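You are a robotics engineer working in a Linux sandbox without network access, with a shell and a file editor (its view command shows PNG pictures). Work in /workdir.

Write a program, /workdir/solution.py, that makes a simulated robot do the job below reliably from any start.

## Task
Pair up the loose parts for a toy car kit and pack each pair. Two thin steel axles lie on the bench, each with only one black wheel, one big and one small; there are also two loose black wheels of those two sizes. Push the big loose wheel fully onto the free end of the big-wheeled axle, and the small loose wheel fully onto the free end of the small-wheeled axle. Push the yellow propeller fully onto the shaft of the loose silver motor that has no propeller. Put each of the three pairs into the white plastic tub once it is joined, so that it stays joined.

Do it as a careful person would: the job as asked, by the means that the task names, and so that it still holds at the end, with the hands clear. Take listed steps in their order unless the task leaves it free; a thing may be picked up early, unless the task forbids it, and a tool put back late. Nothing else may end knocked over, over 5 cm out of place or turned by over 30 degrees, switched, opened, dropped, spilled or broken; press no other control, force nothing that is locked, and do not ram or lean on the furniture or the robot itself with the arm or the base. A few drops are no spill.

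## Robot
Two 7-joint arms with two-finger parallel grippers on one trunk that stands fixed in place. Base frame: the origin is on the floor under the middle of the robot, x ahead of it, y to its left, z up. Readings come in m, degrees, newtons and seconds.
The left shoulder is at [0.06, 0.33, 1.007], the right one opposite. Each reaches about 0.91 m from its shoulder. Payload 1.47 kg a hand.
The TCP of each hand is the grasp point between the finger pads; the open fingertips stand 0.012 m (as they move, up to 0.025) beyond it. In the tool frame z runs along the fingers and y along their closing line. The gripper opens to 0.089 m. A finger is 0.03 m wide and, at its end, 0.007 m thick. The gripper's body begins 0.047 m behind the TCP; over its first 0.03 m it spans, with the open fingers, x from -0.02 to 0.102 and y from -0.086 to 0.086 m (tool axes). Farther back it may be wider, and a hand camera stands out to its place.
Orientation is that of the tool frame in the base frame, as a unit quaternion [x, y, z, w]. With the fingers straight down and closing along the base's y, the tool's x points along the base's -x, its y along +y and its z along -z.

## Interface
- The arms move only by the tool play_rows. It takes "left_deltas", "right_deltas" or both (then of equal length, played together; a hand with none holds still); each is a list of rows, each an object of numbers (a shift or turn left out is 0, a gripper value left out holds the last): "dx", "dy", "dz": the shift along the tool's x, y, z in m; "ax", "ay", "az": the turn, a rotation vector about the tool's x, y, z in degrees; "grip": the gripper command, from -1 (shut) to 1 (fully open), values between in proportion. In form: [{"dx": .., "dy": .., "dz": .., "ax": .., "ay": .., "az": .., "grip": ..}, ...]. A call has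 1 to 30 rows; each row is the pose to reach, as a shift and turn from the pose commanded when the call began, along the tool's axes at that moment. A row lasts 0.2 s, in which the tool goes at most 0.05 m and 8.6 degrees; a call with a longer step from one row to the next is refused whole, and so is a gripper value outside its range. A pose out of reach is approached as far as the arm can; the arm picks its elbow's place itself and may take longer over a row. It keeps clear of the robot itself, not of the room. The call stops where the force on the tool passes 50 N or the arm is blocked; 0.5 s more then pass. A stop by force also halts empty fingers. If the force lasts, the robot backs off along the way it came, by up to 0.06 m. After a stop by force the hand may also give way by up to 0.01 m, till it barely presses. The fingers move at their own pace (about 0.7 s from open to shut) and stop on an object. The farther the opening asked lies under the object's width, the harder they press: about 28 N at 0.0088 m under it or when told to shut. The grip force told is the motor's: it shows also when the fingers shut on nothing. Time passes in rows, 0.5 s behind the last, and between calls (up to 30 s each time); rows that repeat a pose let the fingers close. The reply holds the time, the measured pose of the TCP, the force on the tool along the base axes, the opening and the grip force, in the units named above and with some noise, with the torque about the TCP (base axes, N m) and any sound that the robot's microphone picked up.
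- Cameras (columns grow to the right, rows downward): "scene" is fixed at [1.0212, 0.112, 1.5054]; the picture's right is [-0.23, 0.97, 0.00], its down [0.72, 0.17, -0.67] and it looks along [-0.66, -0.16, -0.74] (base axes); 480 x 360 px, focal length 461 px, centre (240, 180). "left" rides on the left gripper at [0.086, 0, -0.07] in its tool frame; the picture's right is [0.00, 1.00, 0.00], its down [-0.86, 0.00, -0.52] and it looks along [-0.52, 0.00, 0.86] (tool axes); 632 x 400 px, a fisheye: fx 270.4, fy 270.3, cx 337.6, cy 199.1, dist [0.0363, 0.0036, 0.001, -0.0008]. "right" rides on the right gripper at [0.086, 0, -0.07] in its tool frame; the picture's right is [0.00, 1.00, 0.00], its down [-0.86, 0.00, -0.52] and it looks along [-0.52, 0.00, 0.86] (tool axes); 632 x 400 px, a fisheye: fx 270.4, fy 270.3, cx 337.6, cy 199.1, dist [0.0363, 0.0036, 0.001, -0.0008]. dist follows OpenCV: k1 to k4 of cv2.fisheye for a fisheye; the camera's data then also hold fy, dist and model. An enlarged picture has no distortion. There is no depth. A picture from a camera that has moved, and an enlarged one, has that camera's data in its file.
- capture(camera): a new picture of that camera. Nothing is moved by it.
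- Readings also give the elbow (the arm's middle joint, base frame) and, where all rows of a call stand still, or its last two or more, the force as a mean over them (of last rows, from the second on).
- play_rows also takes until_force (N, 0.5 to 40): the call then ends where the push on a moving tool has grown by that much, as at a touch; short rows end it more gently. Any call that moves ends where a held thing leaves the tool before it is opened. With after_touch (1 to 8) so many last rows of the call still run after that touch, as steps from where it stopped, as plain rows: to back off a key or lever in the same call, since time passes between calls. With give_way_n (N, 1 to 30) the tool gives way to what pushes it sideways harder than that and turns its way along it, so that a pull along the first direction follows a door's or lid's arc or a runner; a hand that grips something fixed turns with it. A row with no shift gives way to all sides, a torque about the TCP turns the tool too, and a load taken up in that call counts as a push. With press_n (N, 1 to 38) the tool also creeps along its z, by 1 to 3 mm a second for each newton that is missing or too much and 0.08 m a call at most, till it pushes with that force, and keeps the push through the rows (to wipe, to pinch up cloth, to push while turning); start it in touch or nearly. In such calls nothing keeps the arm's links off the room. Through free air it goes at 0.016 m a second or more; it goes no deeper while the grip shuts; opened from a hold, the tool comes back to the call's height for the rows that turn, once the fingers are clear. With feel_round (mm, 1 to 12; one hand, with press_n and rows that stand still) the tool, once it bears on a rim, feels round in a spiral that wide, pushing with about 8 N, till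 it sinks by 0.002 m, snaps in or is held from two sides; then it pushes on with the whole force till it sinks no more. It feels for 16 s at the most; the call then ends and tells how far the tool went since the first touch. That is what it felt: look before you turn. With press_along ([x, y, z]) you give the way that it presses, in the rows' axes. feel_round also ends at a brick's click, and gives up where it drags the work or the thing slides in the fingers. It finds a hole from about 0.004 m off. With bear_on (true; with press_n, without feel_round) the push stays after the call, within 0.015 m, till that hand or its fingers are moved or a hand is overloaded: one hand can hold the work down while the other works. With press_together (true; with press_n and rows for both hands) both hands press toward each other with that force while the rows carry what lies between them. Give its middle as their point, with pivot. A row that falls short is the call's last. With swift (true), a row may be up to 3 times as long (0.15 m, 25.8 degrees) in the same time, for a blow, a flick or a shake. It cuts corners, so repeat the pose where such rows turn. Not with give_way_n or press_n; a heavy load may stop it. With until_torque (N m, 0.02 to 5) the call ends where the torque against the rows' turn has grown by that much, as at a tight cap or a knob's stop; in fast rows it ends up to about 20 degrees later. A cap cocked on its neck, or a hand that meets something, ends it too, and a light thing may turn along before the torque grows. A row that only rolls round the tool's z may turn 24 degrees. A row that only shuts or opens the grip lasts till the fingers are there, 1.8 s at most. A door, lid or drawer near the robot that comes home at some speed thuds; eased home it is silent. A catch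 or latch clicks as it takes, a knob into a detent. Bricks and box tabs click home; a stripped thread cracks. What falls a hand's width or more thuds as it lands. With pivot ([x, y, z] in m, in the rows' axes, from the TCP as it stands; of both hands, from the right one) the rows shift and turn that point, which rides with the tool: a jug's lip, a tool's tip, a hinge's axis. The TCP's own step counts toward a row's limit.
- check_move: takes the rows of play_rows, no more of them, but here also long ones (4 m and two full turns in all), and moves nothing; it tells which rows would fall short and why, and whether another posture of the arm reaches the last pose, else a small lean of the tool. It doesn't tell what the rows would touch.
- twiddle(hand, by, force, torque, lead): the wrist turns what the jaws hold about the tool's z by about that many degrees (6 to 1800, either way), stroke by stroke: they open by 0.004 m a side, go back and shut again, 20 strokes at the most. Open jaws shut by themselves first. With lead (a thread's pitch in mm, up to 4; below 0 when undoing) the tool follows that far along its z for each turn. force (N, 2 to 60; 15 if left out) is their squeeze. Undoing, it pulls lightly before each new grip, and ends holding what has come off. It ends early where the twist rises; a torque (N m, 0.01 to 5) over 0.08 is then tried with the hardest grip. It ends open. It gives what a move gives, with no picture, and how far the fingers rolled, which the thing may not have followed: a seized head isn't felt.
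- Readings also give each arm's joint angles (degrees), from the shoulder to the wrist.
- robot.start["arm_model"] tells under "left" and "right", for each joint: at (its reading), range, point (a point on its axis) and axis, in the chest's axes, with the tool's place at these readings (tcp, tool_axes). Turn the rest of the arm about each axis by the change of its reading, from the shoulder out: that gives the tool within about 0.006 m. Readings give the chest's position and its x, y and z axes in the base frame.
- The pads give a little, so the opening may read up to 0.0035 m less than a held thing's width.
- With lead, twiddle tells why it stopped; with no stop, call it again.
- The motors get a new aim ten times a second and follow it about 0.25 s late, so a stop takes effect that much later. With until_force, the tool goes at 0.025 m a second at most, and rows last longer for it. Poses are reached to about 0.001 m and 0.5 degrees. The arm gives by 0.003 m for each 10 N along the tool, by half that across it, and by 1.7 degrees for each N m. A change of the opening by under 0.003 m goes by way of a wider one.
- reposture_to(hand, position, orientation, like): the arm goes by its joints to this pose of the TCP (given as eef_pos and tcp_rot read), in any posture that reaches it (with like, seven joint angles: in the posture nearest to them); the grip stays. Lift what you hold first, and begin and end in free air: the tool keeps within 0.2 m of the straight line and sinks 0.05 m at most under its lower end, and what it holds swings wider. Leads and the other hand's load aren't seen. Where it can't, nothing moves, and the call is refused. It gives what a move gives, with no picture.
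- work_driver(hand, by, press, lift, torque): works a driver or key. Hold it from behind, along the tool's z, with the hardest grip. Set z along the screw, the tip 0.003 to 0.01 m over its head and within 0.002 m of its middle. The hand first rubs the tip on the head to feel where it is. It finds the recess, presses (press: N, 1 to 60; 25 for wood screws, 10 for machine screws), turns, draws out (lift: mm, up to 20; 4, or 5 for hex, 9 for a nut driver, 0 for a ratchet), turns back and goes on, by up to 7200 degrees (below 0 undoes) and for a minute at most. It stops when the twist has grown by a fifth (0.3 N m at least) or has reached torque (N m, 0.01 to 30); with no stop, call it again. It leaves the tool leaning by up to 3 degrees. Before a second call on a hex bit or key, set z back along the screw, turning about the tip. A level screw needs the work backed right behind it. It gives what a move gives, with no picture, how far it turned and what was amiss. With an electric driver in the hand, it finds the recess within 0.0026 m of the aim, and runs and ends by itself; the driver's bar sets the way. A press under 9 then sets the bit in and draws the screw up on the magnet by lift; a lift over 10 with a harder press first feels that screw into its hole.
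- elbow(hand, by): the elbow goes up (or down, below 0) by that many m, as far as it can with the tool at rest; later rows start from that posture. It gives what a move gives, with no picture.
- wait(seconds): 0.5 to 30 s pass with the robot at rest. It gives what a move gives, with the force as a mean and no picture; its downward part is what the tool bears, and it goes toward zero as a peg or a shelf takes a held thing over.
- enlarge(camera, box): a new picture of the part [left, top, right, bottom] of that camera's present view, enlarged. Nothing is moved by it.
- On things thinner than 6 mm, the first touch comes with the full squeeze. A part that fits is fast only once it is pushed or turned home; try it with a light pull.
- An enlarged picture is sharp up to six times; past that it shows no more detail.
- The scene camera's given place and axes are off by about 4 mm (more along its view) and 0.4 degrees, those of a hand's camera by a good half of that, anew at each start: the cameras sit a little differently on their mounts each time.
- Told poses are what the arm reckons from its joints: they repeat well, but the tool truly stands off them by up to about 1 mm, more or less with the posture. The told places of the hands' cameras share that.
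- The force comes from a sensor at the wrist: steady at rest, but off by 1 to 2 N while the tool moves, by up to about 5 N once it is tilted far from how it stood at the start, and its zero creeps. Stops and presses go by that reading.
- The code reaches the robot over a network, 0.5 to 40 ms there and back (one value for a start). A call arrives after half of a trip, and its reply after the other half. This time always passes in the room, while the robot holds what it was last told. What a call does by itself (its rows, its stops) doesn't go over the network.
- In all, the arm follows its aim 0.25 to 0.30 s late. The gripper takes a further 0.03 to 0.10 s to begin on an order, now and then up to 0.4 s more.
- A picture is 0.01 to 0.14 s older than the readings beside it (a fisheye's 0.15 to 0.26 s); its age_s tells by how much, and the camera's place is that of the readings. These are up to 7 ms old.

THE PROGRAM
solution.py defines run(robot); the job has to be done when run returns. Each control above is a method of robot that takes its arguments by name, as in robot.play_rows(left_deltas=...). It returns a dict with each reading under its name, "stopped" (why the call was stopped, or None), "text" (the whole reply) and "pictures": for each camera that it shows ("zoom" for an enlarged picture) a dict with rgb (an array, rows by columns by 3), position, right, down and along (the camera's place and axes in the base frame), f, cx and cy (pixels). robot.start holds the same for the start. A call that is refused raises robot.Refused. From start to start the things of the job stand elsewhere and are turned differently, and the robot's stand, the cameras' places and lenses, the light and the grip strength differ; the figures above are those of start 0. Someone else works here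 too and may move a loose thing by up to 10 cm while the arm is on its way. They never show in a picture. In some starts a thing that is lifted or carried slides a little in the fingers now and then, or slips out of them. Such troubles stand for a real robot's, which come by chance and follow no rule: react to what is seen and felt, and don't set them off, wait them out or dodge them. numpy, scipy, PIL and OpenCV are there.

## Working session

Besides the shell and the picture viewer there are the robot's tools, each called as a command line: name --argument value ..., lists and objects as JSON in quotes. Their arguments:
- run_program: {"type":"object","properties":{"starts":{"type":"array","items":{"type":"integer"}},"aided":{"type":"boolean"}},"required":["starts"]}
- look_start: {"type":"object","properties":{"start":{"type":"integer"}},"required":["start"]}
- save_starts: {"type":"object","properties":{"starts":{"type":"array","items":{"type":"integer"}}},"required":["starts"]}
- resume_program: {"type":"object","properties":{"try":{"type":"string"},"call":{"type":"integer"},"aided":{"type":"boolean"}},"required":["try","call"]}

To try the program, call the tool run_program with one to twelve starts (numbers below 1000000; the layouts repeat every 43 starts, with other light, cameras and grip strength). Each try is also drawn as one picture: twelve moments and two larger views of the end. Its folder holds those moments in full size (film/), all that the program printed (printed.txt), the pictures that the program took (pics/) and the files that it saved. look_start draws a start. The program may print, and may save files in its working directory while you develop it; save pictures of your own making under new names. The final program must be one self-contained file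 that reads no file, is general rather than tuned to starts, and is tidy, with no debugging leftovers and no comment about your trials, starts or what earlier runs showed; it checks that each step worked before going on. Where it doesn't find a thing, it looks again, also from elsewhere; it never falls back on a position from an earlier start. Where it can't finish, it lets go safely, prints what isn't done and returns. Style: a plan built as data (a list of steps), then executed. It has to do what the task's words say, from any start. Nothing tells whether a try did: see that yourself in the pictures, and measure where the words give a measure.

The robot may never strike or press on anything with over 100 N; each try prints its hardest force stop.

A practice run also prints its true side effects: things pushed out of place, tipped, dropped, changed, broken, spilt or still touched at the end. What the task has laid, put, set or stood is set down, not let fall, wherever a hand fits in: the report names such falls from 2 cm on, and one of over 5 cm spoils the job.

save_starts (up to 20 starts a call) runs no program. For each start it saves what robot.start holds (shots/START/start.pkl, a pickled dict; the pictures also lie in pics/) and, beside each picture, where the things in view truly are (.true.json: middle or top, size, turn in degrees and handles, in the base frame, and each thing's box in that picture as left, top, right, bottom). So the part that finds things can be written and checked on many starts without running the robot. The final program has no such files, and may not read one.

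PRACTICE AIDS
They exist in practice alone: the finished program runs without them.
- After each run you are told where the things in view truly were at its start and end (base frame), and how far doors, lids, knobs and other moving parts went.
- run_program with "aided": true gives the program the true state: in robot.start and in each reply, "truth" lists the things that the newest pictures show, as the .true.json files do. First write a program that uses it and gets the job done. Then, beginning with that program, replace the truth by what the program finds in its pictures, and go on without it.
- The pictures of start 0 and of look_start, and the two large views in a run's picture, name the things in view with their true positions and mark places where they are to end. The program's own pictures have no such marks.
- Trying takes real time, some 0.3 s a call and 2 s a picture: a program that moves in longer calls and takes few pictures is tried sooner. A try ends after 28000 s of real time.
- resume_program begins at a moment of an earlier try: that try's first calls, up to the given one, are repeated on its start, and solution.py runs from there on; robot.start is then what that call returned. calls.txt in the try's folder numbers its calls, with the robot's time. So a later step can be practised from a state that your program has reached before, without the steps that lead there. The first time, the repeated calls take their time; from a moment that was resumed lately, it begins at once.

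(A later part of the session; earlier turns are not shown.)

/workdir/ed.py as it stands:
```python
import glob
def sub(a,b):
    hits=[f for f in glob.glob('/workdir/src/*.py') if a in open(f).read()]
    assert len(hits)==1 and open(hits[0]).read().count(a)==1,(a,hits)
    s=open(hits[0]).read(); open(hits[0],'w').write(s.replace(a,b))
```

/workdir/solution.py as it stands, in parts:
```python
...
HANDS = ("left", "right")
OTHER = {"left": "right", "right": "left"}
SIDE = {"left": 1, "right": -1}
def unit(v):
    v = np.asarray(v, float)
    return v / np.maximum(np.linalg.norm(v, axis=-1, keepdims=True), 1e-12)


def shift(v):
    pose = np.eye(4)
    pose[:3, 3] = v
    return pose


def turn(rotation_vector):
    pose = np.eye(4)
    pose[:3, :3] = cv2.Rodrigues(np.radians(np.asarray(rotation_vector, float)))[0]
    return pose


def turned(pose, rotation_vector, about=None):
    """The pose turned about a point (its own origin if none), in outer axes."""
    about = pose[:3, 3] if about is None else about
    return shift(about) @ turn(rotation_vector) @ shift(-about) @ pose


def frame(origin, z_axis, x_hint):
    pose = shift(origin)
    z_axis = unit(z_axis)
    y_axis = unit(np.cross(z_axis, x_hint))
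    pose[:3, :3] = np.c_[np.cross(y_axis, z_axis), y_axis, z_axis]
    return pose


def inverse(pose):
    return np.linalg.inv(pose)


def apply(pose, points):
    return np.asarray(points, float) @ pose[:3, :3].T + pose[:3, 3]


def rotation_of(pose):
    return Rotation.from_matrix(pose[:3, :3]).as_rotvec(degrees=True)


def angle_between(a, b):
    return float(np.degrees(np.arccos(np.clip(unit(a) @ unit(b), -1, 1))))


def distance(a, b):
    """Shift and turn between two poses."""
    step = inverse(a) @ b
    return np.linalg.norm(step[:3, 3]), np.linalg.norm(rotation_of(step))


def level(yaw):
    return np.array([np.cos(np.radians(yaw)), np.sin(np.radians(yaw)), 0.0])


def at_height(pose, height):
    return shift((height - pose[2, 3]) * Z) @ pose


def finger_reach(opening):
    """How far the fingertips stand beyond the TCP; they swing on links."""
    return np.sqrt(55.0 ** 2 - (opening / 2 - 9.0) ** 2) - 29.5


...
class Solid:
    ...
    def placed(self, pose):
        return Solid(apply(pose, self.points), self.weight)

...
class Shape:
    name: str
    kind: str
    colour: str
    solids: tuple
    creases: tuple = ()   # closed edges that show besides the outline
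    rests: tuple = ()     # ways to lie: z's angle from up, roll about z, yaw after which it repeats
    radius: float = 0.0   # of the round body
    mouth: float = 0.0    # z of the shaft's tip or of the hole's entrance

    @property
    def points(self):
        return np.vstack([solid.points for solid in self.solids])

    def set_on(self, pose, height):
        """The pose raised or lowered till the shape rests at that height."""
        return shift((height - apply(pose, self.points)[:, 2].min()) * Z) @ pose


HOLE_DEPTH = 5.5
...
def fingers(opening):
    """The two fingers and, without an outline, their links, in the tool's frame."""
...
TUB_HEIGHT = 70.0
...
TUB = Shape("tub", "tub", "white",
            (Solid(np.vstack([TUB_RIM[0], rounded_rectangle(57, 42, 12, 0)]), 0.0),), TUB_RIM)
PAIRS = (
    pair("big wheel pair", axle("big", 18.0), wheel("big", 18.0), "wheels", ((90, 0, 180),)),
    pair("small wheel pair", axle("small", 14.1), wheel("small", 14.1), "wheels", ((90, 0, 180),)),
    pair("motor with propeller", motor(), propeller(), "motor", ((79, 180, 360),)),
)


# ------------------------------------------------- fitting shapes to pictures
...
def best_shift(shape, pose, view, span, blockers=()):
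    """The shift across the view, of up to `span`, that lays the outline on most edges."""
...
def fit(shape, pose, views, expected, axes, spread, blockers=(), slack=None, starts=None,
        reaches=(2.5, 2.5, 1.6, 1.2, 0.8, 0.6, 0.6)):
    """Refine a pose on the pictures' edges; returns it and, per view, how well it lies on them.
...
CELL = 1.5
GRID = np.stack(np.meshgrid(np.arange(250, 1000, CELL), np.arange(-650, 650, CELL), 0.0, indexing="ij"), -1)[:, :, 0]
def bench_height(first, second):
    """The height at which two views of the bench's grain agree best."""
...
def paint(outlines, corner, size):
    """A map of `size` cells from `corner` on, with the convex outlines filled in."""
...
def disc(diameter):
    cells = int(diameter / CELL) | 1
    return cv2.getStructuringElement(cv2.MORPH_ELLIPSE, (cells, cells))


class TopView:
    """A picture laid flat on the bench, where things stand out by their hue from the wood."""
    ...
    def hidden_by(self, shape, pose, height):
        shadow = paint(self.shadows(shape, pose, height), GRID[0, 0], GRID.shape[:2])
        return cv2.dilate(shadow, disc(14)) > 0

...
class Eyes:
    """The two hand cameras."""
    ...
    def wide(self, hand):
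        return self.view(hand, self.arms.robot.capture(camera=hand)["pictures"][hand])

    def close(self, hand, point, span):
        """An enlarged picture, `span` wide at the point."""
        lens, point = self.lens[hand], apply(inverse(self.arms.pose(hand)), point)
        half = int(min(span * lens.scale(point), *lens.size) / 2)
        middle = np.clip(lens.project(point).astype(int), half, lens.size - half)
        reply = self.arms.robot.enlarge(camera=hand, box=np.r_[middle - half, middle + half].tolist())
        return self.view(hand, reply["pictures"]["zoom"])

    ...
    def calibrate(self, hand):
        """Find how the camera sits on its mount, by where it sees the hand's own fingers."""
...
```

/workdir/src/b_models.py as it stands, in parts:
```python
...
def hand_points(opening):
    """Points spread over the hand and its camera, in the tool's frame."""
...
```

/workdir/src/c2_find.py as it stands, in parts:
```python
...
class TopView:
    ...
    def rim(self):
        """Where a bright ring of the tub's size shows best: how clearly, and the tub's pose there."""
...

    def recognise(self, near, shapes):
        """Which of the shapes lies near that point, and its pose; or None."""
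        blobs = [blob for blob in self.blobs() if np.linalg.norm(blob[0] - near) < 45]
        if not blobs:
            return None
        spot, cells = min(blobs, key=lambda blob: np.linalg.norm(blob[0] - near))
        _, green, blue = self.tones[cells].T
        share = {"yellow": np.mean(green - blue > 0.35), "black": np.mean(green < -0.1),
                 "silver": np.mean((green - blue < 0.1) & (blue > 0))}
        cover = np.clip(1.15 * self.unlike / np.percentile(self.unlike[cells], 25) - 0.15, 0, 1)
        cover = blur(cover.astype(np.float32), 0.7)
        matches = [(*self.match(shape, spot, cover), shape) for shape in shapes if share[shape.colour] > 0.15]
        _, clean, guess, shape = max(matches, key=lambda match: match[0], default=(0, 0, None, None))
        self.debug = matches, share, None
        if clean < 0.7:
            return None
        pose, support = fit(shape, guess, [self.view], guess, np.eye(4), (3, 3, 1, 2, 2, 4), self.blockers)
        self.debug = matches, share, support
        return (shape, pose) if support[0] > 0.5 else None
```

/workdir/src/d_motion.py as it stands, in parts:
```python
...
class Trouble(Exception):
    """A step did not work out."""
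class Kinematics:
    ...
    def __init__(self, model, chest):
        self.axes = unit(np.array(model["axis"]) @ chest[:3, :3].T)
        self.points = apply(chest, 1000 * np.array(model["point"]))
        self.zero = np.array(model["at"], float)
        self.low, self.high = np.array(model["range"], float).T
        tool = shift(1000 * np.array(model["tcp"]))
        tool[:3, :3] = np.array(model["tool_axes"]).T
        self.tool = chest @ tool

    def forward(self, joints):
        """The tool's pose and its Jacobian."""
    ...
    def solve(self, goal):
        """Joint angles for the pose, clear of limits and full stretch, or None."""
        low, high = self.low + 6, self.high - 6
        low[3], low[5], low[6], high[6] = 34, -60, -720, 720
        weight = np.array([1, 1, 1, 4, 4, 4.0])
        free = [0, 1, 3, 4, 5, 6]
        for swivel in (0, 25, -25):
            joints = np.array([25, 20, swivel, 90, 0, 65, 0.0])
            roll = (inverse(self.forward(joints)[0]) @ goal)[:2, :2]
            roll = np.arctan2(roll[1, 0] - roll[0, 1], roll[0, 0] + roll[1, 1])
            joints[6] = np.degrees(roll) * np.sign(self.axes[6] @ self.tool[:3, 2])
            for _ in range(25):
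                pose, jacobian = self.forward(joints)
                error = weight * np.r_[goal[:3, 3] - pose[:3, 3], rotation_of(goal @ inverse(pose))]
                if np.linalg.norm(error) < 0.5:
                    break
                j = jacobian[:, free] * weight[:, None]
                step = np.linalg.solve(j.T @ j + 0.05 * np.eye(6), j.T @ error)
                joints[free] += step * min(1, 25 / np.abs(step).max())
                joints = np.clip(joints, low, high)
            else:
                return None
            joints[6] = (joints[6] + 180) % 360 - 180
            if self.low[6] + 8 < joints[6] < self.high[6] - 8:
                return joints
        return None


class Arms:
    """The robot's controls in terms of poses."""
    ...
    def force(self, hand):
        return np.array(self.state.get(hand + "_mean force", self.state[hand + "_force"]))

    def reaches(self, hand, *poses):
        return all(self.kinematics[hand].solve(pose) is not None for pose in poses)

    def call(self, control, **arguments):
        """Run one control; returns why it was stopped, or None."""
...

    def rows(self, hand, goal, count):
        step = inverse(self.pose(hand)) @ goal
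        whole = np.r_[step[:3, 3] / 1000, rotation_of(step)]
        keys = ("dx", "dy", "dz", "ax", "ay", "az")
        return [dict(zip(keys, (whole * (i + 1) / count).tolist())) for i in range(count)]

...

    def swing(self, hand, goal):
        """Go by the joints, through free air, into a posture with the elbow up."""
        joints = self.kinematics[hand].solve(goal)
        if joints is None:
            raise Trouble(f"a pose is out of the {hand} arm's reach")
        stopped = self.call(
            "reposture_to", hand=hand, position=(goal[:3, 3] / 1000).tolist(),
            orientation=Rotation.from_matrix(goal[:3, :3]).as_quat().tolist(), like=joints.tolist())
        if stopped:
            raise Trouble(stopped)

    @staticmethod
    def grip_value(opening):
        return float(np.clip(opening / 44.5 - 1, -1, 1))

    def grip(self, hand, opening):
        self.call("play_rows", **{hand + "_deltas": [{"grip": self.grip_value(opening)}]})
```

```bash
cd /workdir && python - <<'E'
s=open('src/d_motion.py').read()
a=s.index('    def rows(self, hand, goal, count):'); b=s.index('    def swing(self')
s=s[:a]+'''    def path(self, hand, goal, pace, far=False):
        """Poses a row apart on the straight way; a far one rolls the way round that the wrist can."""
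        start = self.pose(hand)
        step = inverse(start) @ goal
        roll = roll_of(step)
        lean = rotation_of(step @ turn(-roll * Z))
        if far:
            wrist = self.posture(hand, goal)[6] - self.state[hand + "_joint angles"][6]
            roll += 360 * round((wrist * self.kinematics[hand].roll_sense - roll) / 360)
        count = int(max(np.linalg.norm(step[:3, 3]) / pace, np.hypot(np.linalg.norm(lean), roll) / 7.5)) + 1
        return [start @ shift(t * step[:3, 3]) @ turn(t * lean) @ turn(t * roll * Z)
                for t in np.arange(1, count + 1) / count]

    def follow(self, hand, path, opening=None, touch=None):
        """Go through the poses; returns whether a touch of that many newtons ended the move."""
        for first in range(0, len(path), 22):
            here = inverse(self.pose(hand))
            steps = [here @ pose for pose in path[first:first + 22]]
            rows = [dict(zip(("dx", "dy", "dz", "ax", "ay", "az"),
                             np.r_[step[:3, 3] / 1000, rotation_of(step)].tolist())) for step in steps]
            if opening is not None:
                rows[0]["grip"] = self.grip_value(opening)
            guard = {"until_force": touch} if touch else {}
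            stopped = self.call("play_rows", **{hand + "_deltas": rows}, **guard)
            if stopped and touch and "as was asked" in stopped:
                return True
            if stopped:
                raise Trouble(stopped)
        if not near(self.pose(hand), path[-1], 10, 4):
            raise Trouble(f"the {hand} arm fell short")
        return False

    def glide(self, hand, goal, pace=30, rest=0, opening=None, touch=None):
        """Go straight, by `pace` a row at most, then stand for `rest` rows."""
        return self.follow(hand, self.path(hand, goal, pace) + [goal] * rest, opening, touch)

    def posture(self, hand, goal):
        joints = self.kinematics[hand].solve(goal)
        if joints is None:
            raise Trouble(f"a pose is out of the {hand} arm's reach")
        return joints

    def swing(self, hand, goal):
        """Go by the joints, through free air, into a posture with the elbow up."""
        stopped = self.call(
            "reposture_to", hand=hand, position=(goal[:3, 3] / 1000).tolist(),
            orientation=Rotation.from_matrix(goal[:3, :3]).as_quat().tolist(),
            like=self.posture(hand, goal).tolist())
        if stopped:
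            raise Trouble(stopped)

'''+s[s.index('    @staticmethod'):]
open('src/d_motion.py','w').write(s)
from ed import sub
sub('''            roll = (inverse(self.forward(joints)[0]) @ goal)[:2, :2]
            roll = np.arctan2(roll[1, 0] - roll[0, 1], roll[0, 0] + roll[1, 1])
            joints[6] = np.degrees(roll) * np.sign(self.axes[6] @ self.tool[:3, 2])
''','''            joints[6] = self.roll_sense * roll_of(inverse(self.forward(joints)[0]) @ goal)
''')
sub('''        self.tool = chest @ tool
''','''        self.tool = chest @ tool
        self.roll_sense = np.sign(self.axes[6] @ self.tool[:3, 2])
''')
sub('''def distance(a, b):
    """Shift and turn between two poses."""
    step = inverse(a) @ b
    return np.linalg.norm(step[:3, 3]), np.linalg.norm(rotation_of(step))
''','''def roll_of(pose):
    """The part of the pose's turn that is about its z."""
    return np.degrees(np.arctan2(pose[1, 0] - pose[0, 1], pose[0, 0] + pose[1, 1]))


def near(a, b, length, angle):
    step = inverse(a) @ b
    return np.linalg.norm(step[:3, 3]) < length and np.linalg.norm(rotation_of(step)) < angle
''')
sub('''    def recognise(self, near, shapes):
        """Which of the shapes lies near that point, and its pose; or None."""
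        blobs = [blob for blob in self.blobs() if np.linalg.norm(blob[0] - near) < 45]
        if not blobs:
            return None
        spot, cells = min(blobs, key=lambda blob: np.linalg.norm(blob[0] - near))
''','''    def recognise(self, point, shapes):
        """Which of the shapes lies near that point, with its pose; empty if none does."""
        blobs = [blob for blob in self.blobs() if np.linalg.norm(blob[0] - point) < 45]
        if not blobs:
            return {}
        spot, cells = min(blobs, key=lambda blob: np.linalg.norm(blob[0] - point))
''')
sub('''        if clean < 0.7:
            return None''','''        if clean < 0.7:
            return {}''')
sub('return (shape, pose) if support[0] > 0.5 else None','return {shape: pose} if support[0] > 0.45 else {}')
sub('''    def set_on(self, pose, height):''','''    @property
    def middle(self):
        return (self.points[:, 2].min() + self.points[:, 2].max()) / 2 * Z

    def set_on(self, pose, height):''')
sub('''((79, 180, 360),)),
)
''','''((79, 180, 360),)),
)
PARTS = tuple(shape for p in PAIRS for shape in (p.shaft, p.hub, p.whole))
''')
E
cat > src/f_bench.py <<'E'
# --------------------------------------------------------- a map of the bench


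def cells_of(points):
    cells = np.rint((points[..., :2] - GRID[0, 0, :2]) / CELL).astype(int)
    cells = np.clip(cells, 0, np.array(GRID.shape[:2]) - 1)
    return cells[..., 0], cells[..., 1]


def footprint(points):
    return paint([points], GRID[0, 0], GRID.shape[:2]) > 0.3


def stamp(relief, shape, pose):
    """Raise a map of heights to the shape's upper side."""
    for solid in shape.solids:
        solid = solid.placed(pose)
        inside, roofs = footprint(solid.points), solid.planes[solid.planes[:, 2] > 0.2]
        tops = -(GRID[inside] @ roofs[:, :3].T + roofs[:, 3]) / roofs[:, 2]
        relief[inside] = np.maximum(relief[inside], tops.min(axis=1))


def lift_needed(relief, points):
    """How far the points have to rise to be clear of the relief."""
    return float((relief[cells_of(points)] - points[..., 2]).max())


class Bench:
    """What the cameras have shown: the bench's height, its bare wood and where things lie."""

    def __init__(self, eyes):
        self.eyes = eyes
        self.height = bench_height(*(eyes.wide(hand) for hand in HANDS))
        self.bare = np.zeros(GRID.shape[:2], bool)
        self.places = {}

    def flatten(self, view):
        return TopView(view, self.height, self.eyes.blockers())

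    def note_bare(self, top):
        covered = top.covered > 0
        for shape, pose in self.places.items():
            covered &= ~top.hidden_by(shape, pose, self.height)
        self.bare[top.seen] = ~covered[top.seen]

    def examine(self, hand, point):
        """Look closely at what lies there."""
        top = self.flatten(self.eyes.close(hand, point, 180))
        self.places.update(top.recognise(point, PARTS))
        return top

    def confirm(self, hand, shape):
        """Look again at a part that was seen before; returns its pose."""
        self.note_bare(self.examine(hand, self.places.pop(shape)[:3, 3]))
        if shape not in self.places:
            raise Trouble(f"the {shape.name} is no longer where it was")
        return self.places[shape]

    def examine_tub(self, hand, guess, blockers=()):
        """Fit the tub near the guess; returns whether it is there."""
        view = self.eyes.close(hand, apply(guess, TUB_HEIGHT * Z), 200)
        blockers = [*self.eyes.blockers(), *blockers]
        start = shift(best_shift(TUB, guess, view, 6, blockers)) @ guess
        pose, support = fit(TUB, start, [view], at_height(guess, self.height), np.eye(4),
                            (5, 5, 0.3, 0.1, 0.1, 5), blockers)
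        self.debug = view, pose, support
        if support[0] > 0.42:
            self.places[TUB] = frame(pose[:3, 3], Z, pose[:3, 0])
        return support[0] > 0.42

    def seek_tub(self, hand, top, blockers=()):
        clearness, guess = top.rim()
        return clearness > 0.045 and self.examine_tub(hand, guess, blockers)

    def scan(self, hand):
        """Take in everything that this camera shows and that is not known yet."""
        top = self.flatten(self.eyes.wide(hand))
        if TUB not in self.places:
            self.seek_tub(hand, top)
        for spot, _ in top.blobs():
            if not any(top.hidden_by(*known, self.height)[cells_of(spot)] for known in self.places.items()):
                self.examine(hand, spot)
        self.note_bare(top)

    def relief(self, margin, unknown=72, without=None):
        """Heights of what stands on the bench, widened by the margin; other things count as `unknown` high."""
        relief = (self.height + unknown * ~self.bare).astype(np.float32)
        for shape, pose in self.places.items():
            if shape is not without:
                stamp(relief, shape, pose)
        return cv2.dilate(relief, disc(2 * margin))

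    def free_spots(self, point):
        """Spots of bare bench with room round them, the nearest to the point first."""
        free = (self.relief(1) < self.height + 1).astype(np.uint8)
        room = CELL * cv2.distanceTransform(free, cv2.DIST_L2, 5)
        spots = GRID[::12, ::12][room[::12, ::12] > 65]
        return sorted(spots, key=lambda spot: np.linalg.norm((spot - point)[:2]))


E
cat > src/g_hands.py <<'E'
# ---------------------------------------------- taking, carrying, setting down

OPEN = 89.0
HOVER = 125.0   # of the fingertips over the bench, for a look and for a swing


@dataclass
class Grasp:
    tool: np.ndarray
    width: float
    opening: float    # on the way down
    flat: bool        # the fingertips have to go right down to the bench
    pitch: float
    for_joining: bool


@dataclass
class Load:
    shape: Shape
    pose: np.ndarray  # in the tool's frame
    grasp: Grasp


def grasps(shape, pose, floor):
    """All ways to take a part that lies so. For joining, a shaft has to point away from the camera."""
    flat = abs(pose[2, 2]) > 0.8
    width, depth = 2 * shape.radius, 5.0 if flat else 11.0
    if shape.kind == "propeller":
        width = 61.0   # over the tips of two blades
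        blades = [pose @ turn(120 * k * Z) @ turn(180 * X) for k in range(3)]
        holds = [(apply(blade, (5, 9, 0)), blade[:3, :3] @ level(68)) for blade in blades]
    elif flat:
        holds = [(pose[:3, 3], level(yaw)) for yaw in range(0, 360, 15)]
    elif shape.kind == "wheels":
        width, depth = 2.0, 9.0   # by the middle of the axle
        holds = [(apply(pose, shape.middle), sense * pose[:3, 2]) for sense in (1, -1)]
    else:
        holds = [(pose[:3, 3], -pose[:3, 2])]
    opening = min(max(width + 16, 26), 70)
    for (point, ahead), sense, pitch in itertools.product(holds, (1, -1), (0, 6, -6, 12, -12, 20, -20, 30, -30)):
        toward_low_corner = -np.clip(pitch, -8, 8) if flat else 0
        tool = (frame(point, -Z, sense * ahead) @ turn(pitch * Y)
                @ shift((-toward_low_corner, 0, depth - finger_reach(width))))
        tips = apply(tool, [(x, 0, finger_reach(width)) for x in (-11, 11)])[:, 2].min()
        rise = floor - tips if flat else max(floor + 2 - tips, 0)
        yield Grasp(shift(rise * Z) @ tool, width, opening, flat, abs(pitch), sense > 0 and abs(pitch) <= 12)


class Hands:
    """Moves that mind what stands on the bench and what the fingers hold."""

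    def __init__(self, arms, eyes, bench):
        self.arms, self.eyes, self.bench = arms, eyes, bench
        self.loads = {}

    def held(self, hand):
        """The shape in that hand and its pose."""
        return self.loads[hand].shape, self.arms.pose(hand) @ self.loads[hand].pose

    def bulk(self, hand):
        """Points on the hand and its load, in the tool's frame."""
        load = self.loads[hand]
        return np.vstack([hand_points(round(load.grasp.width)), apply(load.pose, load.shape.points)])

    def check_hold(self, hand):
        load = self.loads[hand]
        if abs(self.arms.opening(hand) - load.grasp.width) > min(3.5, load.grasp.width / 2):
            raise Trouble(f"the {load.shape.name} is not held properly")

    def rise(self, hand):
        """Draw an empty hand back and up to where it may swing."""
        tool = self.arms.pose(hand)
        missing = self.bench.height + HOVER - apply(tool, hand_points(round(self.arms.opening(hand))))[:, 2].min()
        if missing > 15:
            back = tool @ shift(-min(missing, 75) * Z)
            self.arms.glide(hand, back, pace=15)
            self.arms.glide(hand, self.drawn_in(hand, at_height(back, tool[2, 3] + missing)))

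    def drawn_in(self, hand, tool):
        """The pose a little nearer to the shoulder, since the arm reaches less far when raised."""
        return shift(20 * unit((self.arms.kinematics[hand].points[1] - tool[:3, 3]) * (X + Y))) @ tool

    def go_empty(self, hand, goal, opening=OPEN):
        if not near(self.arms.pose(hand), goal, 10, 5):
            self.rise(hand)
            self.arms.swing(hand, goal)
        self.arms.grip(hand, opening)

    def park(self, hand):
        self.go_empty(hand, frame((400, SIDE[hand] * 380, self.bench.height + 220), -Z, -SIDE[hand] * Y))

    def carry(self, hand, goal):
        """Take the load to the goal, no higher than the things on the way ask for."""
        start, relief, bulk = self.arms.pose(hand), self.bench.relief(12), self.bulk(hand)
        way = [start, *self.arms.path(hand, goal, 20, far=True)]
        cruise = 14 + max(lift_needed(relief, apply(at_height(pose, 0), bulk)) for pose in way)
        if cruise > start[2, 3] + 3:
            self.arms.glide(hand, at_height(start, cruise), pace=15)
        self.arms.follow(hand, self.arms.path(hand, at_height(goal, max(cruise, goal[2, 3])), 25, far=True))
        self.arms.glide(hand, goal, pace=15, rest=1)
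        self.check_hold(hand)

    def grasp_chooser(self, shape):
        """A function that picks a hand's best grasp of the shape at a pose, or None."""
        tight, roomy = self.bench.relief(2, 30, shape), self.bench.relief(12, 72, shape)

        def cost(grasp):
            points = apply(grasp.tool, hand_points(round(grasp.opening)))
            return (4 * grasp.pitch + angle_between(grasp.tool[:3, 0], X) / 10
                    + 30 * (lift_needed(roomy, points) > 3) + 300 * (lift_needed(tight, points) > 3))

        def choose(hand, pose, for_joining, dearest=np.inf):
            ways = [g for g in grasps(shape, pose, self.bench.height) if g.for_joining or not for_joining]
            return next((g for g in sorted(ways, key=cost)
                         if cost(g) < dearest and self.arms.reaches(hand, g.tool, self.hover(hand, g))), None)
        return choose

    def hover(self, hand, grasp):
        return self.drawn_in(hand, grasp.tool @ shift(HOVER / grasp.tool[2, 2] * Z))

    def take(self, hand, shape, for_joining):
        """Look at the part from above and from close by, grip it and lift it a little."""
        arms, bench = self.arms, self.bench

        def plan(pose):
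            grasp = self.grasp_chooser(shape)(hand, pose, for_joining)
            if grasp is None:
                raise Trouble(f"the {hand} hand cannot get at the {shape.name}")
            return grasp

        grasp = plan(bench.places[shape])
        self.go_empty(hand, self.hover(hand, grasp))
        pose = bench.confirm(hand, shape)
        grasp = plan(pose)
        if not near(arms.pose(hand), self.hover(hand, grasp), 40, 10):
            self.go_empty(hand, self.hover(hand, grasp))
        over = apply(pose, shape.points)[:, 2].max() - bench.height + 8
        arms.glide(hand, shift(max(over, 80) * Z) @ grasp.tool, opening=grasp.opening)
        arms.glide(hand, shift(over * Z) @ grasp.tool, pace=15, rest=1)

        view = self.eyes.close(hand, apply(pose, shape.middle), 100)
        seen, support = fit(shape, pose, [view], pose, np.eye(4), (2, 2, 0.5, 1, 1, 2), self.eyes.blockers())
        self.debug = view, seen, support
        if support[0] < 0.45:
            raise Trouble(f"the {shape.name} is no longer where it was")
        tool = shift((seen[:3, 3] - pose[:3, 3]) * (X + Y)) @ grasp.tool
        self.descend(hand, tool, grasp)

        in_hand = inverse(arms.pose(hand)) @ shape.set_on(seen, bench.height)
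        in_hand[1, 3] = (inverse(tool) @ seen)[1, 3]
        arms.grip(hand, max(grasp.width - 3, 0))
        arms.grip(hand, 0)
        self.loads[hand] = Load(shape, in_hand, grasp)
        del bench.places[shape]
        self.check_hold(hand)
        arms.glide(hand, shift(20 * Z) @ tool, pace=8)
        self.check_hold(hand)

    def descend(self, hand, tool, grasp):
        """Lower the open fingers round a part. For a flat one they feel for the bench, which tells its height."""
        if self.arms.glide(hand, shift(8 * grasp.flat * Z) @ tool, pace=3, touch=4):
            raise Trouble("the fingers met something on the way down")
        if grasp.flat:
            if not self.arms.glide(hand, shift(-12 * Z) @ tool, pace=1, touch=3):
                raise Trouble("the fingertips did not meet the bench")
            reach = finger_reach(self.arms.opening(hand))
            self.bench.height = apply(self.arms.pose(hand), [(-11, 0, reach), (11, 0, reach)])[:, 2].min()

    def lower_and_release(self, hand, tool, spare):
        """Go down to the tool's pose and on till the load rests, then open by `spare`."""
        self.check_hold(hand)
        if not self.arms.glide(hand, shift(-25 * Z) @ tool, pace=1.2, touch=2.5):
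            raise Trouble("the load came to rest on nothing")
        self.release(hand, spare)

    def release(self, hand, spare):
        self.arms.grip(hand, self.arms.opening(hand) + spare)
        return self.loads.pop(hand)

    def set_down(self, hand, point, suits=lambda pose: True):
        """Lay the load on a free spot near the point, as it lay before but for its yaw."""
        load, relief = self.loads[hand], self.bench.relief(10)
        for spot, yaw in itertools.product(self.bench.free_spots(point)[:60], (0, 60, -60, 120, -120, 180)):
            tool = turn(yaw * Z) @ load.grasp.tool
            tool = shift((spot - apply(tool @ load.pose, load.shape.middle)) * (X + Y)) @ tool
            tool = shift((self.bench.height - apply(tool, self.bulk(hand))[:, 2].min()) * Z) @ tool
            if (lift_needed(relief, apply(tool, self.bulk(hand))) < 1
                    and self.arms.reaches(hand, tool, shift(90 * Z) @ tool) and suits(tool @ load.pose)):
                self.carry(hand, shift(12 * Z) @ tool)
                self.lower_and_release(hand, tool, 12)
                self.bench.places[load.shape] = tool @ load.pose
                return
        raise Trouble(f"there is no free spot for the {load.shape.name}")


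E
cat > src/h_join.py <<'E'
# ------------------------------------------------------------------- joining

LOOK_GAP = 26.0   # from the shaft's tip to the hole, at which both cameras see both parts
SLANT = 35.0      # of the shaft over the level
PROBES = [[np.zeros(3)] + [radius * level(yaw) for yaw in np.arange(first, 360, step)]
          for radius, first, step in ((0.8, 0, 60), (1.4, 30, 60), (1.6, 0, 60))]


class Joiner:
    """Pushes the part in one hand onto the shaft in the other."""

    def __init__(self, hands, pair, holder):
        self.hands, self.arms, self.eyes = hands, hands.arms, hands.eyes
        self.pair, self.holder, self.pusher = pair, holder, OTHER[holder]

    def aimed(self, hand, mouth, direction, tool_axis, toward):
        """The tool's pose that puts its load's mouth there, facing that way, with a tool axis rolled `toward`."""
        load = self.hands.loads[hand]
        own = frame(apply(load.pose, load.shape.mouth * Z), load.pose[:3, 2], tool_axis)
        return frame(mouth, direction, toward) @ inverse(own)

    def tip(self):
        """A frame at the shaft's tip, z along the shaft."""
        shape, pose = self.hands.held(self.holder)
        return frame(apply(pose, shape.mouth * Z), pose[:3, 2], X)

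    def hole(self):
        """Where the hole's entrance is, in the tip's frame."""
        shape, pose = self.hands.held(self.pusher)
        return apply(inverse(self.tip()) @ pose, shape.mouth * Z)

    def facing(self, offset):
        """The pusher's pose with the hole at that offset from the tip."""
        tip = self.tip()
        return self.aimed(self.pusher, apply(tip, offset), -tip[:3, 2], X, X)

    def meet(self, point):
        """Bring the parts face to face, low over the bench near the point."""
        axis = apply(turn(SIDE[self.pusher] * SLANT * X), SIDE[self.pusher] * Y)
        tools = {self.holder: self.aimed(self.holder, np.zeros(3), axis, Z, -Z),
                 self.pusher: self.aimed(self.pusher, np.zeros(3), -axis, X, X)}
        bulk = np.vstack([apply(tool, self.hands.bulk(hand)) for hand, tool in tools.items()])
        relief = self.hands.bench.relief(25)
        spots = [point * (X + Y) + (x, y, 0) for x in range(-100, 101, 25) for y in range(-50, 151, 25)]
        spots = [spot + (lift_needed(relief, bulk + spot) + 22) * Z for spot in spots]
        for spot in sorted(spots, key=lambda s: s[2] + np.linalg.norm((s - point)[:2]) / 6):
            if all(self.arms.reaches(hand, shift(spot + along * axis) @ tool)
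                   for hand, tool in tools.items() for along in (-20, 70)):
                self.hands.carry(self.holder, shift(spot) @ tools[self.holder])
                self.hands.carry(self.pusher, self.facing(70 * Z))
                return
        raise Trouble("there is no place where both hands can meet")

    def measure(self):
        """Find both parts' poses in the fingers.

        Each camera is trusted only across the plane through itself and the shaft. Its own
        error is then the same for both parts and drops out of their offset.
        """
        tip, hands = self.tip(), (self.holder, self.pusher)
        views = [self.eyes.close(hand, apply(tip, 4 * Z), 88) for hand in hands]
        slack = []
        for view in views:
            across = unit(np.cross(view.eye - tip[:3, 3], tip[:3, 2]))
            slack.append(np.eye(3) - 0.99 * np.outer(across, across))
        self.debug = [views]
        for hand in hands[::-1]:
            self.hands.check_hold(hand)
            tool, (shape, expected) = self.arms.pose(hand), self.hands.held(hand)
            blockers = [*self.eyes.blockers(), self.hands.held(OTHER[hand])]
            fits = []
            for pivot in (0, 7, -7, 15, -15):
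                guess = turned(expected, pivot * tool[:3, 1])
                starts = [best_shift(shape, guess, view, 8, blockers) for view in views]
                fits.append(fit(shape, guess, views, expected, tool, (4, 2, 5, 1, 6, 1), blockers, slack, starts))
                if min(fits[-1][1]) > 0.65:
                    break
            pose, support = max(fits, key=lambda result: min(result[1]))
            self.debug.append((hand, shape, pose, support, len(fits), inverse(tool) @ expected, inverse(tool) @ pose))
            if min(support) < 0.35:
                raise Trouble(f"the {shape.name} cannot be made out in the fingers")
            self.hands.loads[hand].pose = inverse(tool) @ pose

    def line_up(self):
        for _ in range(5):
            self.arms.glide(self.pusher, self.facing(LOOK_GAP * Z), pace=12, rest=2)
            self.measure()
            if near(self.arms.pose(self.pusher), self.facing(LOOK_GAP * Z), 1.5, 2.5):
                return

    def probe(self, aside):
        """Push lightly, with the hole that far beside where it seems to belong; returns whether the shaft went in."""
        for _ in range(3):
            self.arms.glide(self.pusher, self.facing(aside + 3 * Z), pace=6)
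            if np.linalg.norm((self.hole() - aside)[:2]) < 0.2:
                break
        self.arms.sounds.clear()
        touched = self.arms.glide(self.pusher, self.facing(aside - 17 * Z), pace=1, touch=3.5)
        depth = -self.hole()[2]
        self.debug = touched, self.hole(), list(self.arms.sounds)
        return touched and ("snap" in str(self.arms.sounds) or abs(depth - HOLE_DEPTH) < 2.5)

    def tension(self):
        """The pull between the hands along the shaft, as the wrists read it."""
        return (self.arms.force(self.holder) - self.arms.force(self.pusher)) @ self.tip()[:3, 2] / 2

    def press_home(self, slack_reading):
        """Press firmly, then pull lightly; returns whether the part holds."""
        def move(length, **how):
            self.arms.glide(self.pusher, shift(length * self.tip()[:3, 2]) @ self.arms.pose(self.pusher), **how)

        move(-14, pace=1, touch=5)
        seated = self.hole()[2]
        self.debug = [(self.tension() - slack_reading, self.hole(), list(self.arms.sounds))]
        for _ in range(8):
            pull = self.tension() - slack_reading
            move(np.clip(4 - pull, 1.5, 6), pace=2, rest=3)
            self.debug.append((self.tension() - slack_reading, self.hole(), list(self.arms.sounds)))
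            if self.hole()[2] > seated + 4:
                return False
            if self.tension() - slack_reading > 3:
                move(-4, pace=2)
                return True
        return False

    def join(self):
        try:
            for probes in PROBES:
                self.line_up()
                slack_reading = self.tension()
                if any(self.probe(aside) and self.press_home(slack_reading) for aside in probes):
                    self.hands.release(self.pusher, 14)
                    self.hands.loads[self.holder].shape = self.pair.whole
                    return
            raise Trouble(f"the {self.pair.hub.name} does not go on")
        finally:
            self.arms.glide(self.pusher, shift(45 * self.tip()[:3, 2]) @ self.arms.pose(self.pusher), pace=10)


E
cat > src/i_job.py <<'E'
# ------------------------------------------------------------------- the job

# Where a hand looks from: ahead, out to its own side, and the camera's bearing from the fingers.
LOOKOUTS = ((540, 170, 195), (540, 200, 0), (660, 60, 195), (560, 380, 195), (430, 120, 300))
BERTHS = ((0, 13, 0), (0, -17, 0), (0, 0, 90))   # wished for in the tub: along, across, yaw
ATTEMPTS = 8


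class Job:
    """The steps of the plan. The holder has the shaft and packs; the other hand pushes."""

    def __init__(self, robot):
        self.arms = Arms(robot)
        self.eyes = Eyes(self.arms)
        self.bench = Bench(self.eyes)
        self.hands = Hands(self.arms, self.eyes, self.bench)
        self.holder = "right"
        self.middle = 580 * X    # of the work, between the arms
        self.packed = {}         # poses in the tub's frame

    def shares(self, pair):
        """What each hand has to take, in order."""
        if pair.whole in self.bench.places:
            return [(self.holder, pair.whole)]
        return [(OTHER[self.holder], pair.hub), (self.holder, pair.shaft)]

    def missing(self, pair):
        return [s.name for s in (TUB, *dict(self.shares(pair)).values()) if s not in self.bench.places]

    def find(self, pair):
        for (ahead, out, bearing), hand in itertools.product(LOOKOUTS, HANDS):
            if not self.missing(pair) and len(self.eyes.mount_error) == 2 and hand == HANDS[0]:
                break
            lookout = frame((ahead, SIDE[hand] * out, self.bench.height + 260), -Z, level(SIDE[hand] * bearing))
            if hand not in self.eyes.mount_error:
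                self.hands.go_empty(hand, lookout, 52)
                self.eyes.calibrate(hand)
            self.hands.go_empty(hand, lookout)
            self.bench.scan(hand)
            self.hands.park(hand)
        if self.missing(pair):
            raise Trouble("not found: " + ", ".join(self.missing(pair)))
        self.holder = "left" if self.bench.places[TUB][1, 3] > 0 else "right"

    def bring_near(self, pair):
        """Lay anew whatever the hand that needs it cannot take as it lies."""
        for taker, shape in self.shares(pair):
            choose, pose = self.hands.grasp_chooser(shape), self.bench.places[shape]
            if choose(taker, pose, True, dearest=300):
                continue
            giver = next((hand for dearest in (24, 60, 300, np.inf) for hand in (taker, OTHER[taker])
                          if choose(hand, pose, False, dearest)), None)
            if giver is None:
                raise Trouble(f"the {shape.name} is out of reach")
            self.hands.take(giver, shape, for_joining=False)
            self.hands.set_down(giver, self.middle, lambda new: choose(taker, new, True, dearest=16))
            self.hands.park(giver)

    def pick_up(self, pair):
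        for hand, shape in self.shares(pair):
            self.hands.take(hand, shape, for_joining=True)
            if hand != self.holder:
                aside = self.middle + (-40, SIDE[hand] * 390, self.bench.height + 70)
                self.hands.carry(hand, frame(aside, -Z, X))

    def join(self, pair):
        holder, load = self.holder, self.hands.loads[self.holder]
        if load.shape is pair.whole:
            return
        joiner = Joiner(self.hands, pair, holder)
        joiner.meet(self.middle)
        joiner.join()
        self.hands.park(OTHER[holder])

    def pack(self, pair):
        self.hands.set_down(self.holder, self.middle - 100 * Y)
        self.hands.park(self.holder)

    def start_over(self):
        """Put down what is still held, clear the hands away and forget where things lay."""
        for hand in (OTHER[self.holder], self.holder):
            if hand in self.hands.loads and self.arms.opening(hand) > 1:
                self.hands.loads[hand].grasp.width = self.arms.opening(hand)
                self.hands.set_down(hand, self.middle + (hand != self.holder) * SIDE[hand] * 330 * Y)
            self.hands.loads.pop(hand, None)
            self.hands.park(hand)
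        self.bench.places.clear()


@dataclass
class Step:
    action: object
    pair: Pair


PLAN = [Step(action, pair) for pair in PAIRS
        for action in (Job.find, Job.bring_near, Job.pick_up, Job.join, Job.pack)]


def carry_out(job, steps):
    """Do one pair's steps, from the first again after a trouble; returns the last trouble, or None."""
    trouble = None
    for _ in range(ATTEMPTS):
        try:
            if trouble:
                job.start_over()
            for step in steps:
                step.action(job, step.pair)
            return None
        except Trouble as error:
            trouble = error
            print(f"{steps[0].pair.whole.name}: {trouble}")
    return trouble


def run(robot):
    job = Job(robot)
    for pair, steps in itertools.groupby(PLAN, key=lambda step: step.pair):
        trouble = carry_out(job, list(steps))
        print(f"NOT DONE: the {pair.whole.name} ({trouble})" if trouble else f"packed the {pair.whole.name}")
E
cat > src/z_debug.py <<'E'


# ---- development harness
import pickle, time as _time, traceback
np.set_printoptions(precision=2, suppress=True, linewidth=200)
_log = open('log.txt', 'w'); _S = {'n': 0}
def _t(): return _S['arms'].state['time'] if 'arms' in _S else 0
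def L(*a): print(f'[{_t():.0f}]', *a, file=_log, flush=True)
def _slim(v): return (cv2.imencode('.png', v.rgb)[1], v.pose, v.focal, v.centre, v.fisheye)
def _save(tag, views, **k):
    _S['n'] += 1; a = _S['arms']
    pickle.dump(dict(views=[_slim(v) for v in views], tools={h: (a.opening(h), a.pose(h)) for h in HANDS}, **k), open(f"d{_S['n']:03d}_{tag}.pkl", 'wb'))
    return f"d{_S['n']:03d}"
def _wrap(cls, name, after):
    f = getattr(cls, name)
    def g(self, *a, **k):
        self.debug = None; r = 'RAISED'
        try:
            r = f(self, *a, **k); return r
        finally:
            try: after(self, r, *a, **k)
            except Exception: L('harness', traceback.format_exc())
    setattr(cls, name, g)
def _truth(name):
    key = {'big loose wheel': 'big pull-off wheel', 'small loose wheel': 'small pull-off wheel', 'big-wheeled axle': 'big wheel set', 'small-wheeled axle': 'small wheel set', 'motor': 'can motor', 'propeller': 'yellow propeller', 'tub': 'tub for flat batteries'}.get(name)
    return _S.get('truth', {}).get(key)
def _note(reply):
    if 'truth' in reply: _S['truth'] = {t['name']: t for t in reply['truth']}
def _init(self, r, robot): _S['arms'] = self
_wrap(Arms, '__init__', _init)
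def _call(self, r, control, **k):
    _note(self.state)
    if r and 'as was asked' not in r or self.state.get('heard'): L('   call', control, r, self.state.get('heard'))
_wrap(Arms, 'call', _call)
_wrap(Eyes, 'calibrate', lambda s, r, h: L('cal', h, s.mount_error.get(h, np.eye(4))[:3, 3], s.debug[3]))
def _rec(s, r, point, shapes):
    m = sorted(s.debug[0], key=lambda m: -m[0])[:2] if s.debug else []
    L(' see', _save('see', [s.view], point=point, height=s.height), point[:2].round(), [(k.name, p[:3, 3].round(1), p[:3, 2]) for k, p in r.items()], s.debug and s.debug[2], [(x[3].name[:9], int(x[0]), round(float(x[1]), 2)) for x in m])
_wrap(TopView, 'recognise', _rec)
_wrap(Bench, 'examine_tub', lambda s, r, h, g, b=(): L(' tub', _save('tub', [s.debug[0]], items=[('tub', s.debug[1])]), r, s.debug[1][:3, 3], round(roll_of(s.debug[1]), 1), s.debug[2]))
def _take(s, r, hand, shape, for_joining):
    d = s.debug; l = s.loads.get(hand)
    L('take', hand, shape.name, r or '', d and (_save('take', [d[0]], items=[(shape.name, d[1])]), d[1][:3, 3], d[2]), 'w', round(s.arms.opening(hand), 1), 'bench', round(s.bench.height, 1), l and (l.grasp.pitch, l.grasp.tool[:2, 0], l.pose[:3, 3]))
_wrap(Hands, 'take', _take)
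_wrap(Hands, 'set_down', lambda s, r, hand, *a: L('set down', hand, r or '', s.arms.pose(hand)[:3, 3]))
_wrap(Joiner, 'meet', lambda s, r, p: L('meet', r or '', s.tip()[:3, 3]))
def _meas(s, r):
    d = s.debug
    L(' measure', _save('meas', d[0], items=[(x[1].name, x[2]) for x in d[1:]], before={x[0]: (x[1].name, x[5]) for x in d[1:]}), 'hole', s.hole(), *[f'| {x[3]} n{x[4]} {x[6][:3,3]} {x[6][:3,2]}' for x in d[1:]])
_wrap(Joiner, 'measure', _meas)
_wrap(Joiner, 'probe', lambda s, r, aside: L(' probe', aside[:2], r, s.debug))
_wrap(Joiner, 'press_home', lambda s, r, z: L(' press', r, [(round(float(f), 1), round(float(h[2]), 1)) for f, h, _ in s.debug or []], s.arms.sounds))
_T0 = Trouble.__init__
def _tr(self, m): _T0(self, m); L('TROUBLE', m, [f.name for f in traceback.extract_stack()[-12:-1] if f.name != 'g'][-5:])
Trouble.__init__ = _tr
ATTEMPTS = 3
E
cat > mk.sh <<'E'
cat /workdir/src/[a-z]*.py > /workdir/solution.py; cd /workdir; python -m pyflakes solution.py 2>/dev/null | grep -v "_time"; python -c "import ast;ast.parse(open('solution.py').read())"
E
sh mk.sh
```

```text
(no output)
```

run_program --starts '[1]' --aided true

```text
start 1: the program ran to its end; ended at 349 s after 243 calls; force stops 0; side effects: none; picture: runs/014_start1/film.png
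truly, at the start (base frame, m): big wheel set middle [0.598, 0.1, 0.798], turned -90.0 degrees; tub for flat batteries middle [0.583, -0.255, 0.815], turned -126.0 degrees; small wheel set middle [0.647, -0.1, 0.794], turned -90.0 degrees; can motor middle [0.637, 0.22, 0.794], turned -90.0 degrees; big pull-off wheel middle [0.54, -0.02, 0.785], turned -90.0 degrees; small pull-off wheel middle [0.54, 0.2, 0.785], turned -90.0 degrees
truly, at the end (base frame, m): big wheel set middle [0.535, -0.091, 0.798], turned -90.0 degrees; tub for flat batteries middle [0.583, -0.255, 0.815], turned -126.0 degrees; small wheel set middle [0.641, -0.091, 0.794], turned -90.0 degrees; can motor middle [0.572, -0.007, 0.798], turned -94.0 degrees; big pull-off wheel middle [0.569, -0.092, 0.798], turned -91.0 degrees; kitchen scale tare button middle [0.779, -0.29, 0.799], slid to -0.0 (shut 0.0, open 0.002); battery clip middle [0.803, 0.399, 0.806], turned -139.0 degrees; yellow propeller middle [0.546, -0.002, 0.802], turned -87.0 degrees; small pull-off wheel middle [0.675, -0.091, 0.794], turned 91.0 degrees
truly, parts that move: battery test key slides from 0 (shut) to 3 (open) mm: -0 at the start, -0 to -0 on the way, -0 at the end; pink car propeller turns from 0 (shut) to 360 (open) degrees: -0 at the start, -0 to -0 on the way, -0 at the end; front car wheels turns from 0 (shut) to 360 (open) degrees: -0.1 at the start, -0.1 to -0.1 on the way, -0.1 at the end; rear car wheels turns from 0 (shut) to 360 (open) degrees: -0.1 at the start, -0.1 to -0.1 on the way, -0.1 at the end; red switch rocker turns from -12 (shut) to 12 (open) degrees: -12 at the start, -12 to -12 on the way, -12 at the end; tester needle turns from 0 (shut) to 80 (open) degrees: 0 at the start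, 0 to 0 on the way, 0 at the end; kitchen scale tare button slides from 0 (shut) to 2 (open) mm: -0 at the start, -0 to -0 on the way, -0 at the end; wired switch rocker turns from -12 (shut) to 12 (open) degrees: -12 at the start, -12 to -12 on the way, -12 at the end
packed the big wheel pair
packed the small wheel pair
packed the motor with propeller
```

```bash
cd /workdir && cut -c1-260 runs/014_start1/log.txt; du -sh runs/014_start1; df -h . | tail -1
```

```text
[5] cal left [-2.6  -0.02  0.92] [0.79]
[6]  see d001 [541. -22.] [('big loose wheel', array([540. , -19.4, 787.6]), array([-0.04,  0.04, -1.  ]))] [0.94] [('big loose', 720, 0.99), ('big-wheel', 693, 0.95)]
[6]  see d002 [541. 200.] [('small loose wheel', array([539.1, 199.2, 787.8]), array([ 0.03, -0.04, -1.  ]))] [0.84] [('small loo', 421, 0.99), ('big-wheel', 364, 0.79)]
[6]  see d003 [575.  97.] [('big-wheeled axle', array([568. ,  99.9, 800.3]), array([1., 0., 0.]))] [0.71] [('big-wheel', 445, 0.97), ('big loose', 402, 0.97)]
[6]  see d004 [ 626. -109.] [('small-wheeled axle', array([618. , -99.5, 797.1]), array([ 1.  , -0.  , -0.01]))] [0.65] [('small-whe', 437, 0.97), ('small loo', 396, 0.97)]
[6]  see d005 [651. 223.] [('motor', array([640.7, 219.6, 796. ]), array([-1.,  0.,  0.]))] [0.86] [('motor', 647, 0.87), ('motor wit', 329, 0.59)]
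[6]  see d006 [680.  -3.] [('propeller', array([678.3,   1.4, 788.8]), array([-0.01,  0.  , -1.  ]))] [0.8] [('propeller', 1098, 0.98)]
[6]  see d007 [799.  84.] [] [0.24] [('small loo', 266, 0.78), ('small-whe', 253, 0.73)]
[17] cal right [-2.91  0.84  2.43] [0.78]
[18]  tub d008 True [ 582.63 -254.91  782.37] 54.0 [0.63]
[26]  see d009 [540. -19.] [('big loose wheel', array([538.9, -18.8, 785.6]), array([ 0.07,  0.03, -1.  ]))] [0.92] [('big loose', 685, 0.99), ('big-wheel', 605, 0.86)]
[39] take left big loose wheel  ('d010', array([539.09, -18.85, 786.04]), array([0.92])) w 36.0 bench 780.0 (0, array([1., 0.]), array([-0.17,  0.  , 17.5 ]))
[49]  see d011 [568. 100.] [('big-wheeled axle', array([568.3, 100. , 797.1]), array([1.  , 0.  , 0.01]))] [0.95] [('big-wheel', 593, 0.98), ('big loose', 540, 0.98)]
[59] take right big-wheeled axle  ('d012', array([568.72,  99.48, 797.42]), array([0.91])) w 35.5 bench 780.0 (0, array([-1., -0.]), array([-0.47,  0.  , 13.02]))
[72] meet  [555.27  49.85 856.52]
[74]  measure d013 hole [ 0.49  0.18 24.39] | [0.8  0.85] n1 [ 0.83 -0.69 18.25] [-0.01  0.01  1.  ] | [0.85 0.93] n1 [-1.21 -0.7  13.47] [-1.    0.    0.01]
[75]  measure d014 hole [-0.17 -0.33 26.13] | [0.8  0.87] n1 [ 0.87 -0.28 17.93] [-0.01  0.03  1.  ] | [0.87 0.89] n1 [-1.14 -0.71 13.05] [-1.    0.    0.01]
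[82]    call play_rows stopped in row 13 (left hand): the force on the tool changed by as much as was asked; the commanded pose now lies on the row's line, as far along as the tool got snap
[82]  probe [0. 0.] True (True, array([ 0.23, -0.11, -4.89]), ['snap'])
[87]  press True [(-1.3, -4.8), (3.9, -4.9)] ['snap']
[111] set down right  [505.2 -91.3 811. ]
[121]  see d015 [539. 199.] [('small loose wheel', array([539.2, 201.7, 785.3]), array([ 0.  , -0.02, -1.  ]))] [0.85] [('small loo', 449, 0.99), ('big wheel', 445, 0.26)]
[132] take left small loose wheel  ('d016', array([540.49, 201.32, 786.5 ]), array([0.9])) w 28.7 bench 779.7 (0, array([1., 0.]), array([-0.41,  0.  , 18.55]))
[139]  see d017 [618. -99.] [('small-wheeled axle', array([617.4, -99.4, 794.3]), array([ 1.  ,  0.01, -0.01]))] [0.83] [('small-whe', 411, 0.98), ('small loo', 373, 0.97)]
[149] take right small-wheeled axle  ('d018', array([ 618.63, -100.33,  794.88]), array([0.83])) w 28.7 bench 779.7 (0, array([-1.  , -0.01]), array([-0.09,  0.  , 15.41]))
[164] meet  [604.81  50.63 867.36]
[165]  measure d019 hole [-0.58  3.68 27.97] | [0.79 0.83] n1 [-0.51 -0.92 17.96] [0.02 0.02 1.  ] | [0.87 0.87] n1 [ 0.72 -0.11 14.97] [-1.   -0.01 -0.  ]
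[167]  measure d020 hole [-0.6  -0.04 24.36] | [0.83 0.84] n1 [-1.16 -0.65 18.25] [-0.05  0.02  1.  ] | [0.83 0.86] n1 [-0.38 -0.08 14.76] [-1.   -0.01 -0.  ]
[168]  measure d021 hole [ 0.71 -0.26 24.62] | [0.81 0.8 ] n1 [-0.5  -0.28 17.97] [-0.    0.01  1.  ] | [0.85 0.84] n1 [-1.81 -0.3  14.37] [-1.   -0.01 -0.  ]
[170]  measure d022 hole [-1.05  0.48 24.91] | [0.76 0.85] n1 [-1.05 -0.7  18.9 ] [-0.05  0.02  1.  ] | [0.84 0.84] n1 [-2.41 -0.2  15.  ] [-1.   -0.01 -0.  ]
[175]  probe [0. 0.] False (True, array([ 0.21, -0.06, -1.82]), [])
[180]  probe [0.8 0. ] False (True, array([ 0.96,  0.42, -1.52]), [])
[185]  probe [0.4  0.69] False (True, array([ 0.16,  1.29, -1.9 ]), [])
[190]  probe [-0.4   0.69] False (True, array([-0.38,  1.29, -1.79]), [])
[195]  probe [-0.8  0. ] False (True, array([-0.47, -0.2 , -2.8 ]), [])
[201]    call play_rows stopped in row 16 (left hand): the force on the tool changed by as much as was asked; the commanded pose now lies on the row's line, as far along as the tool got snap
[201]  probe [-0.4  -0.69] True (True, array([-0.5 , -0.08, -6.79]), ['snap'])
[208]  press True [(-0.7, -6.7), (2.3, -6.7), (3.6, -6.8)] ['snap']
[230] set down right  [611.8 -91.5 809. ]
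[240]  see d023 [641. 220.] [('motor', array([639.2, 221.3, 791. ]), array([-1.  , -0.  ,  0.01]))] [0.68] [('motor', 752, 0.95), ('motor wit', 510, 0.68)]
[249] take left motor  ('d024', array([640.08, 221.3 , 793.71]), array([0.88])) w 27.2 bench 779.7 (0, array([1., 0.]), array([ 0.18,  0.  , 14.37]))
[256] set down left  [579.5  -2.2 807.7]
[268]  see d025 [678.   1.] [('propeller', array([678.9,   1.1, 786.9]), array([-0.02, -0.01, -1.  ]))] [0.81] [('propeller', 1161, 0.99)]
[279] take left propeller  ('d026', array([678.46,   1.36, 785.8 ]), array([0.83])) w 61.2 bench 779.8 (0, array([0.69, 0.72]), array([-10.32,  -1.26,  14.09]))
[288]  see d027 [580.  -2.] [('motor', array([581.1,  -1.8, 792.1]), array([-1.  ,  0.01, -0.  ]))] [0.71] [('motor', 715, 0.93), ('motor wit', 436, 0.64)]
[297] take right motor  ('d028', array([581.73,  -1.79, 793.7 ]), array([0.83])) w 27.2 bench 779.8 (0, array([ 1.  , -0.01]), array([ 0.3 ,  0.  , 13.64]))
[306] meet  [654.72  -0.57 842.08]
[308]  measure d029 hole [-1.59  0.49 26.07] | [0.65 0.8 ] n5 [-10.1   -2.34  14.61] [-0.  0.  1.] | [0.93 0.86] n1 [ 0.77 -0.93 12.76] [-1.   -0.01  0.03]
[310]  measure d030 hole [ 0.3   0.21 26.67] | [0.65 0.8 ] n5 [-9.84 -2.34 13.74] [-0.  0.  1.] | [0.92 0.87] n1 [ 0.78 -0.97 12.7 ] [-1.   -0.    0.03]
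[316]    call play_rows stopped in row 13 (left hand): the force on the tool changed by as much as was asked; the commanded pose now lies on the row's line, as far along as the tool got snap
[316]  probe [0. 0.] True (True, array([ 0.13,  0.29, -4.82]), ['snap'])
[323]  press True [(-0.7, -4.6), (2.4, -4.8), (3.3, -4.7)] ['snap']
[342] set down right  [581.5  -2.5 822. ]
43M	runs/014_start1
/dev/vda        252G  2.3G   79G   3% /
```

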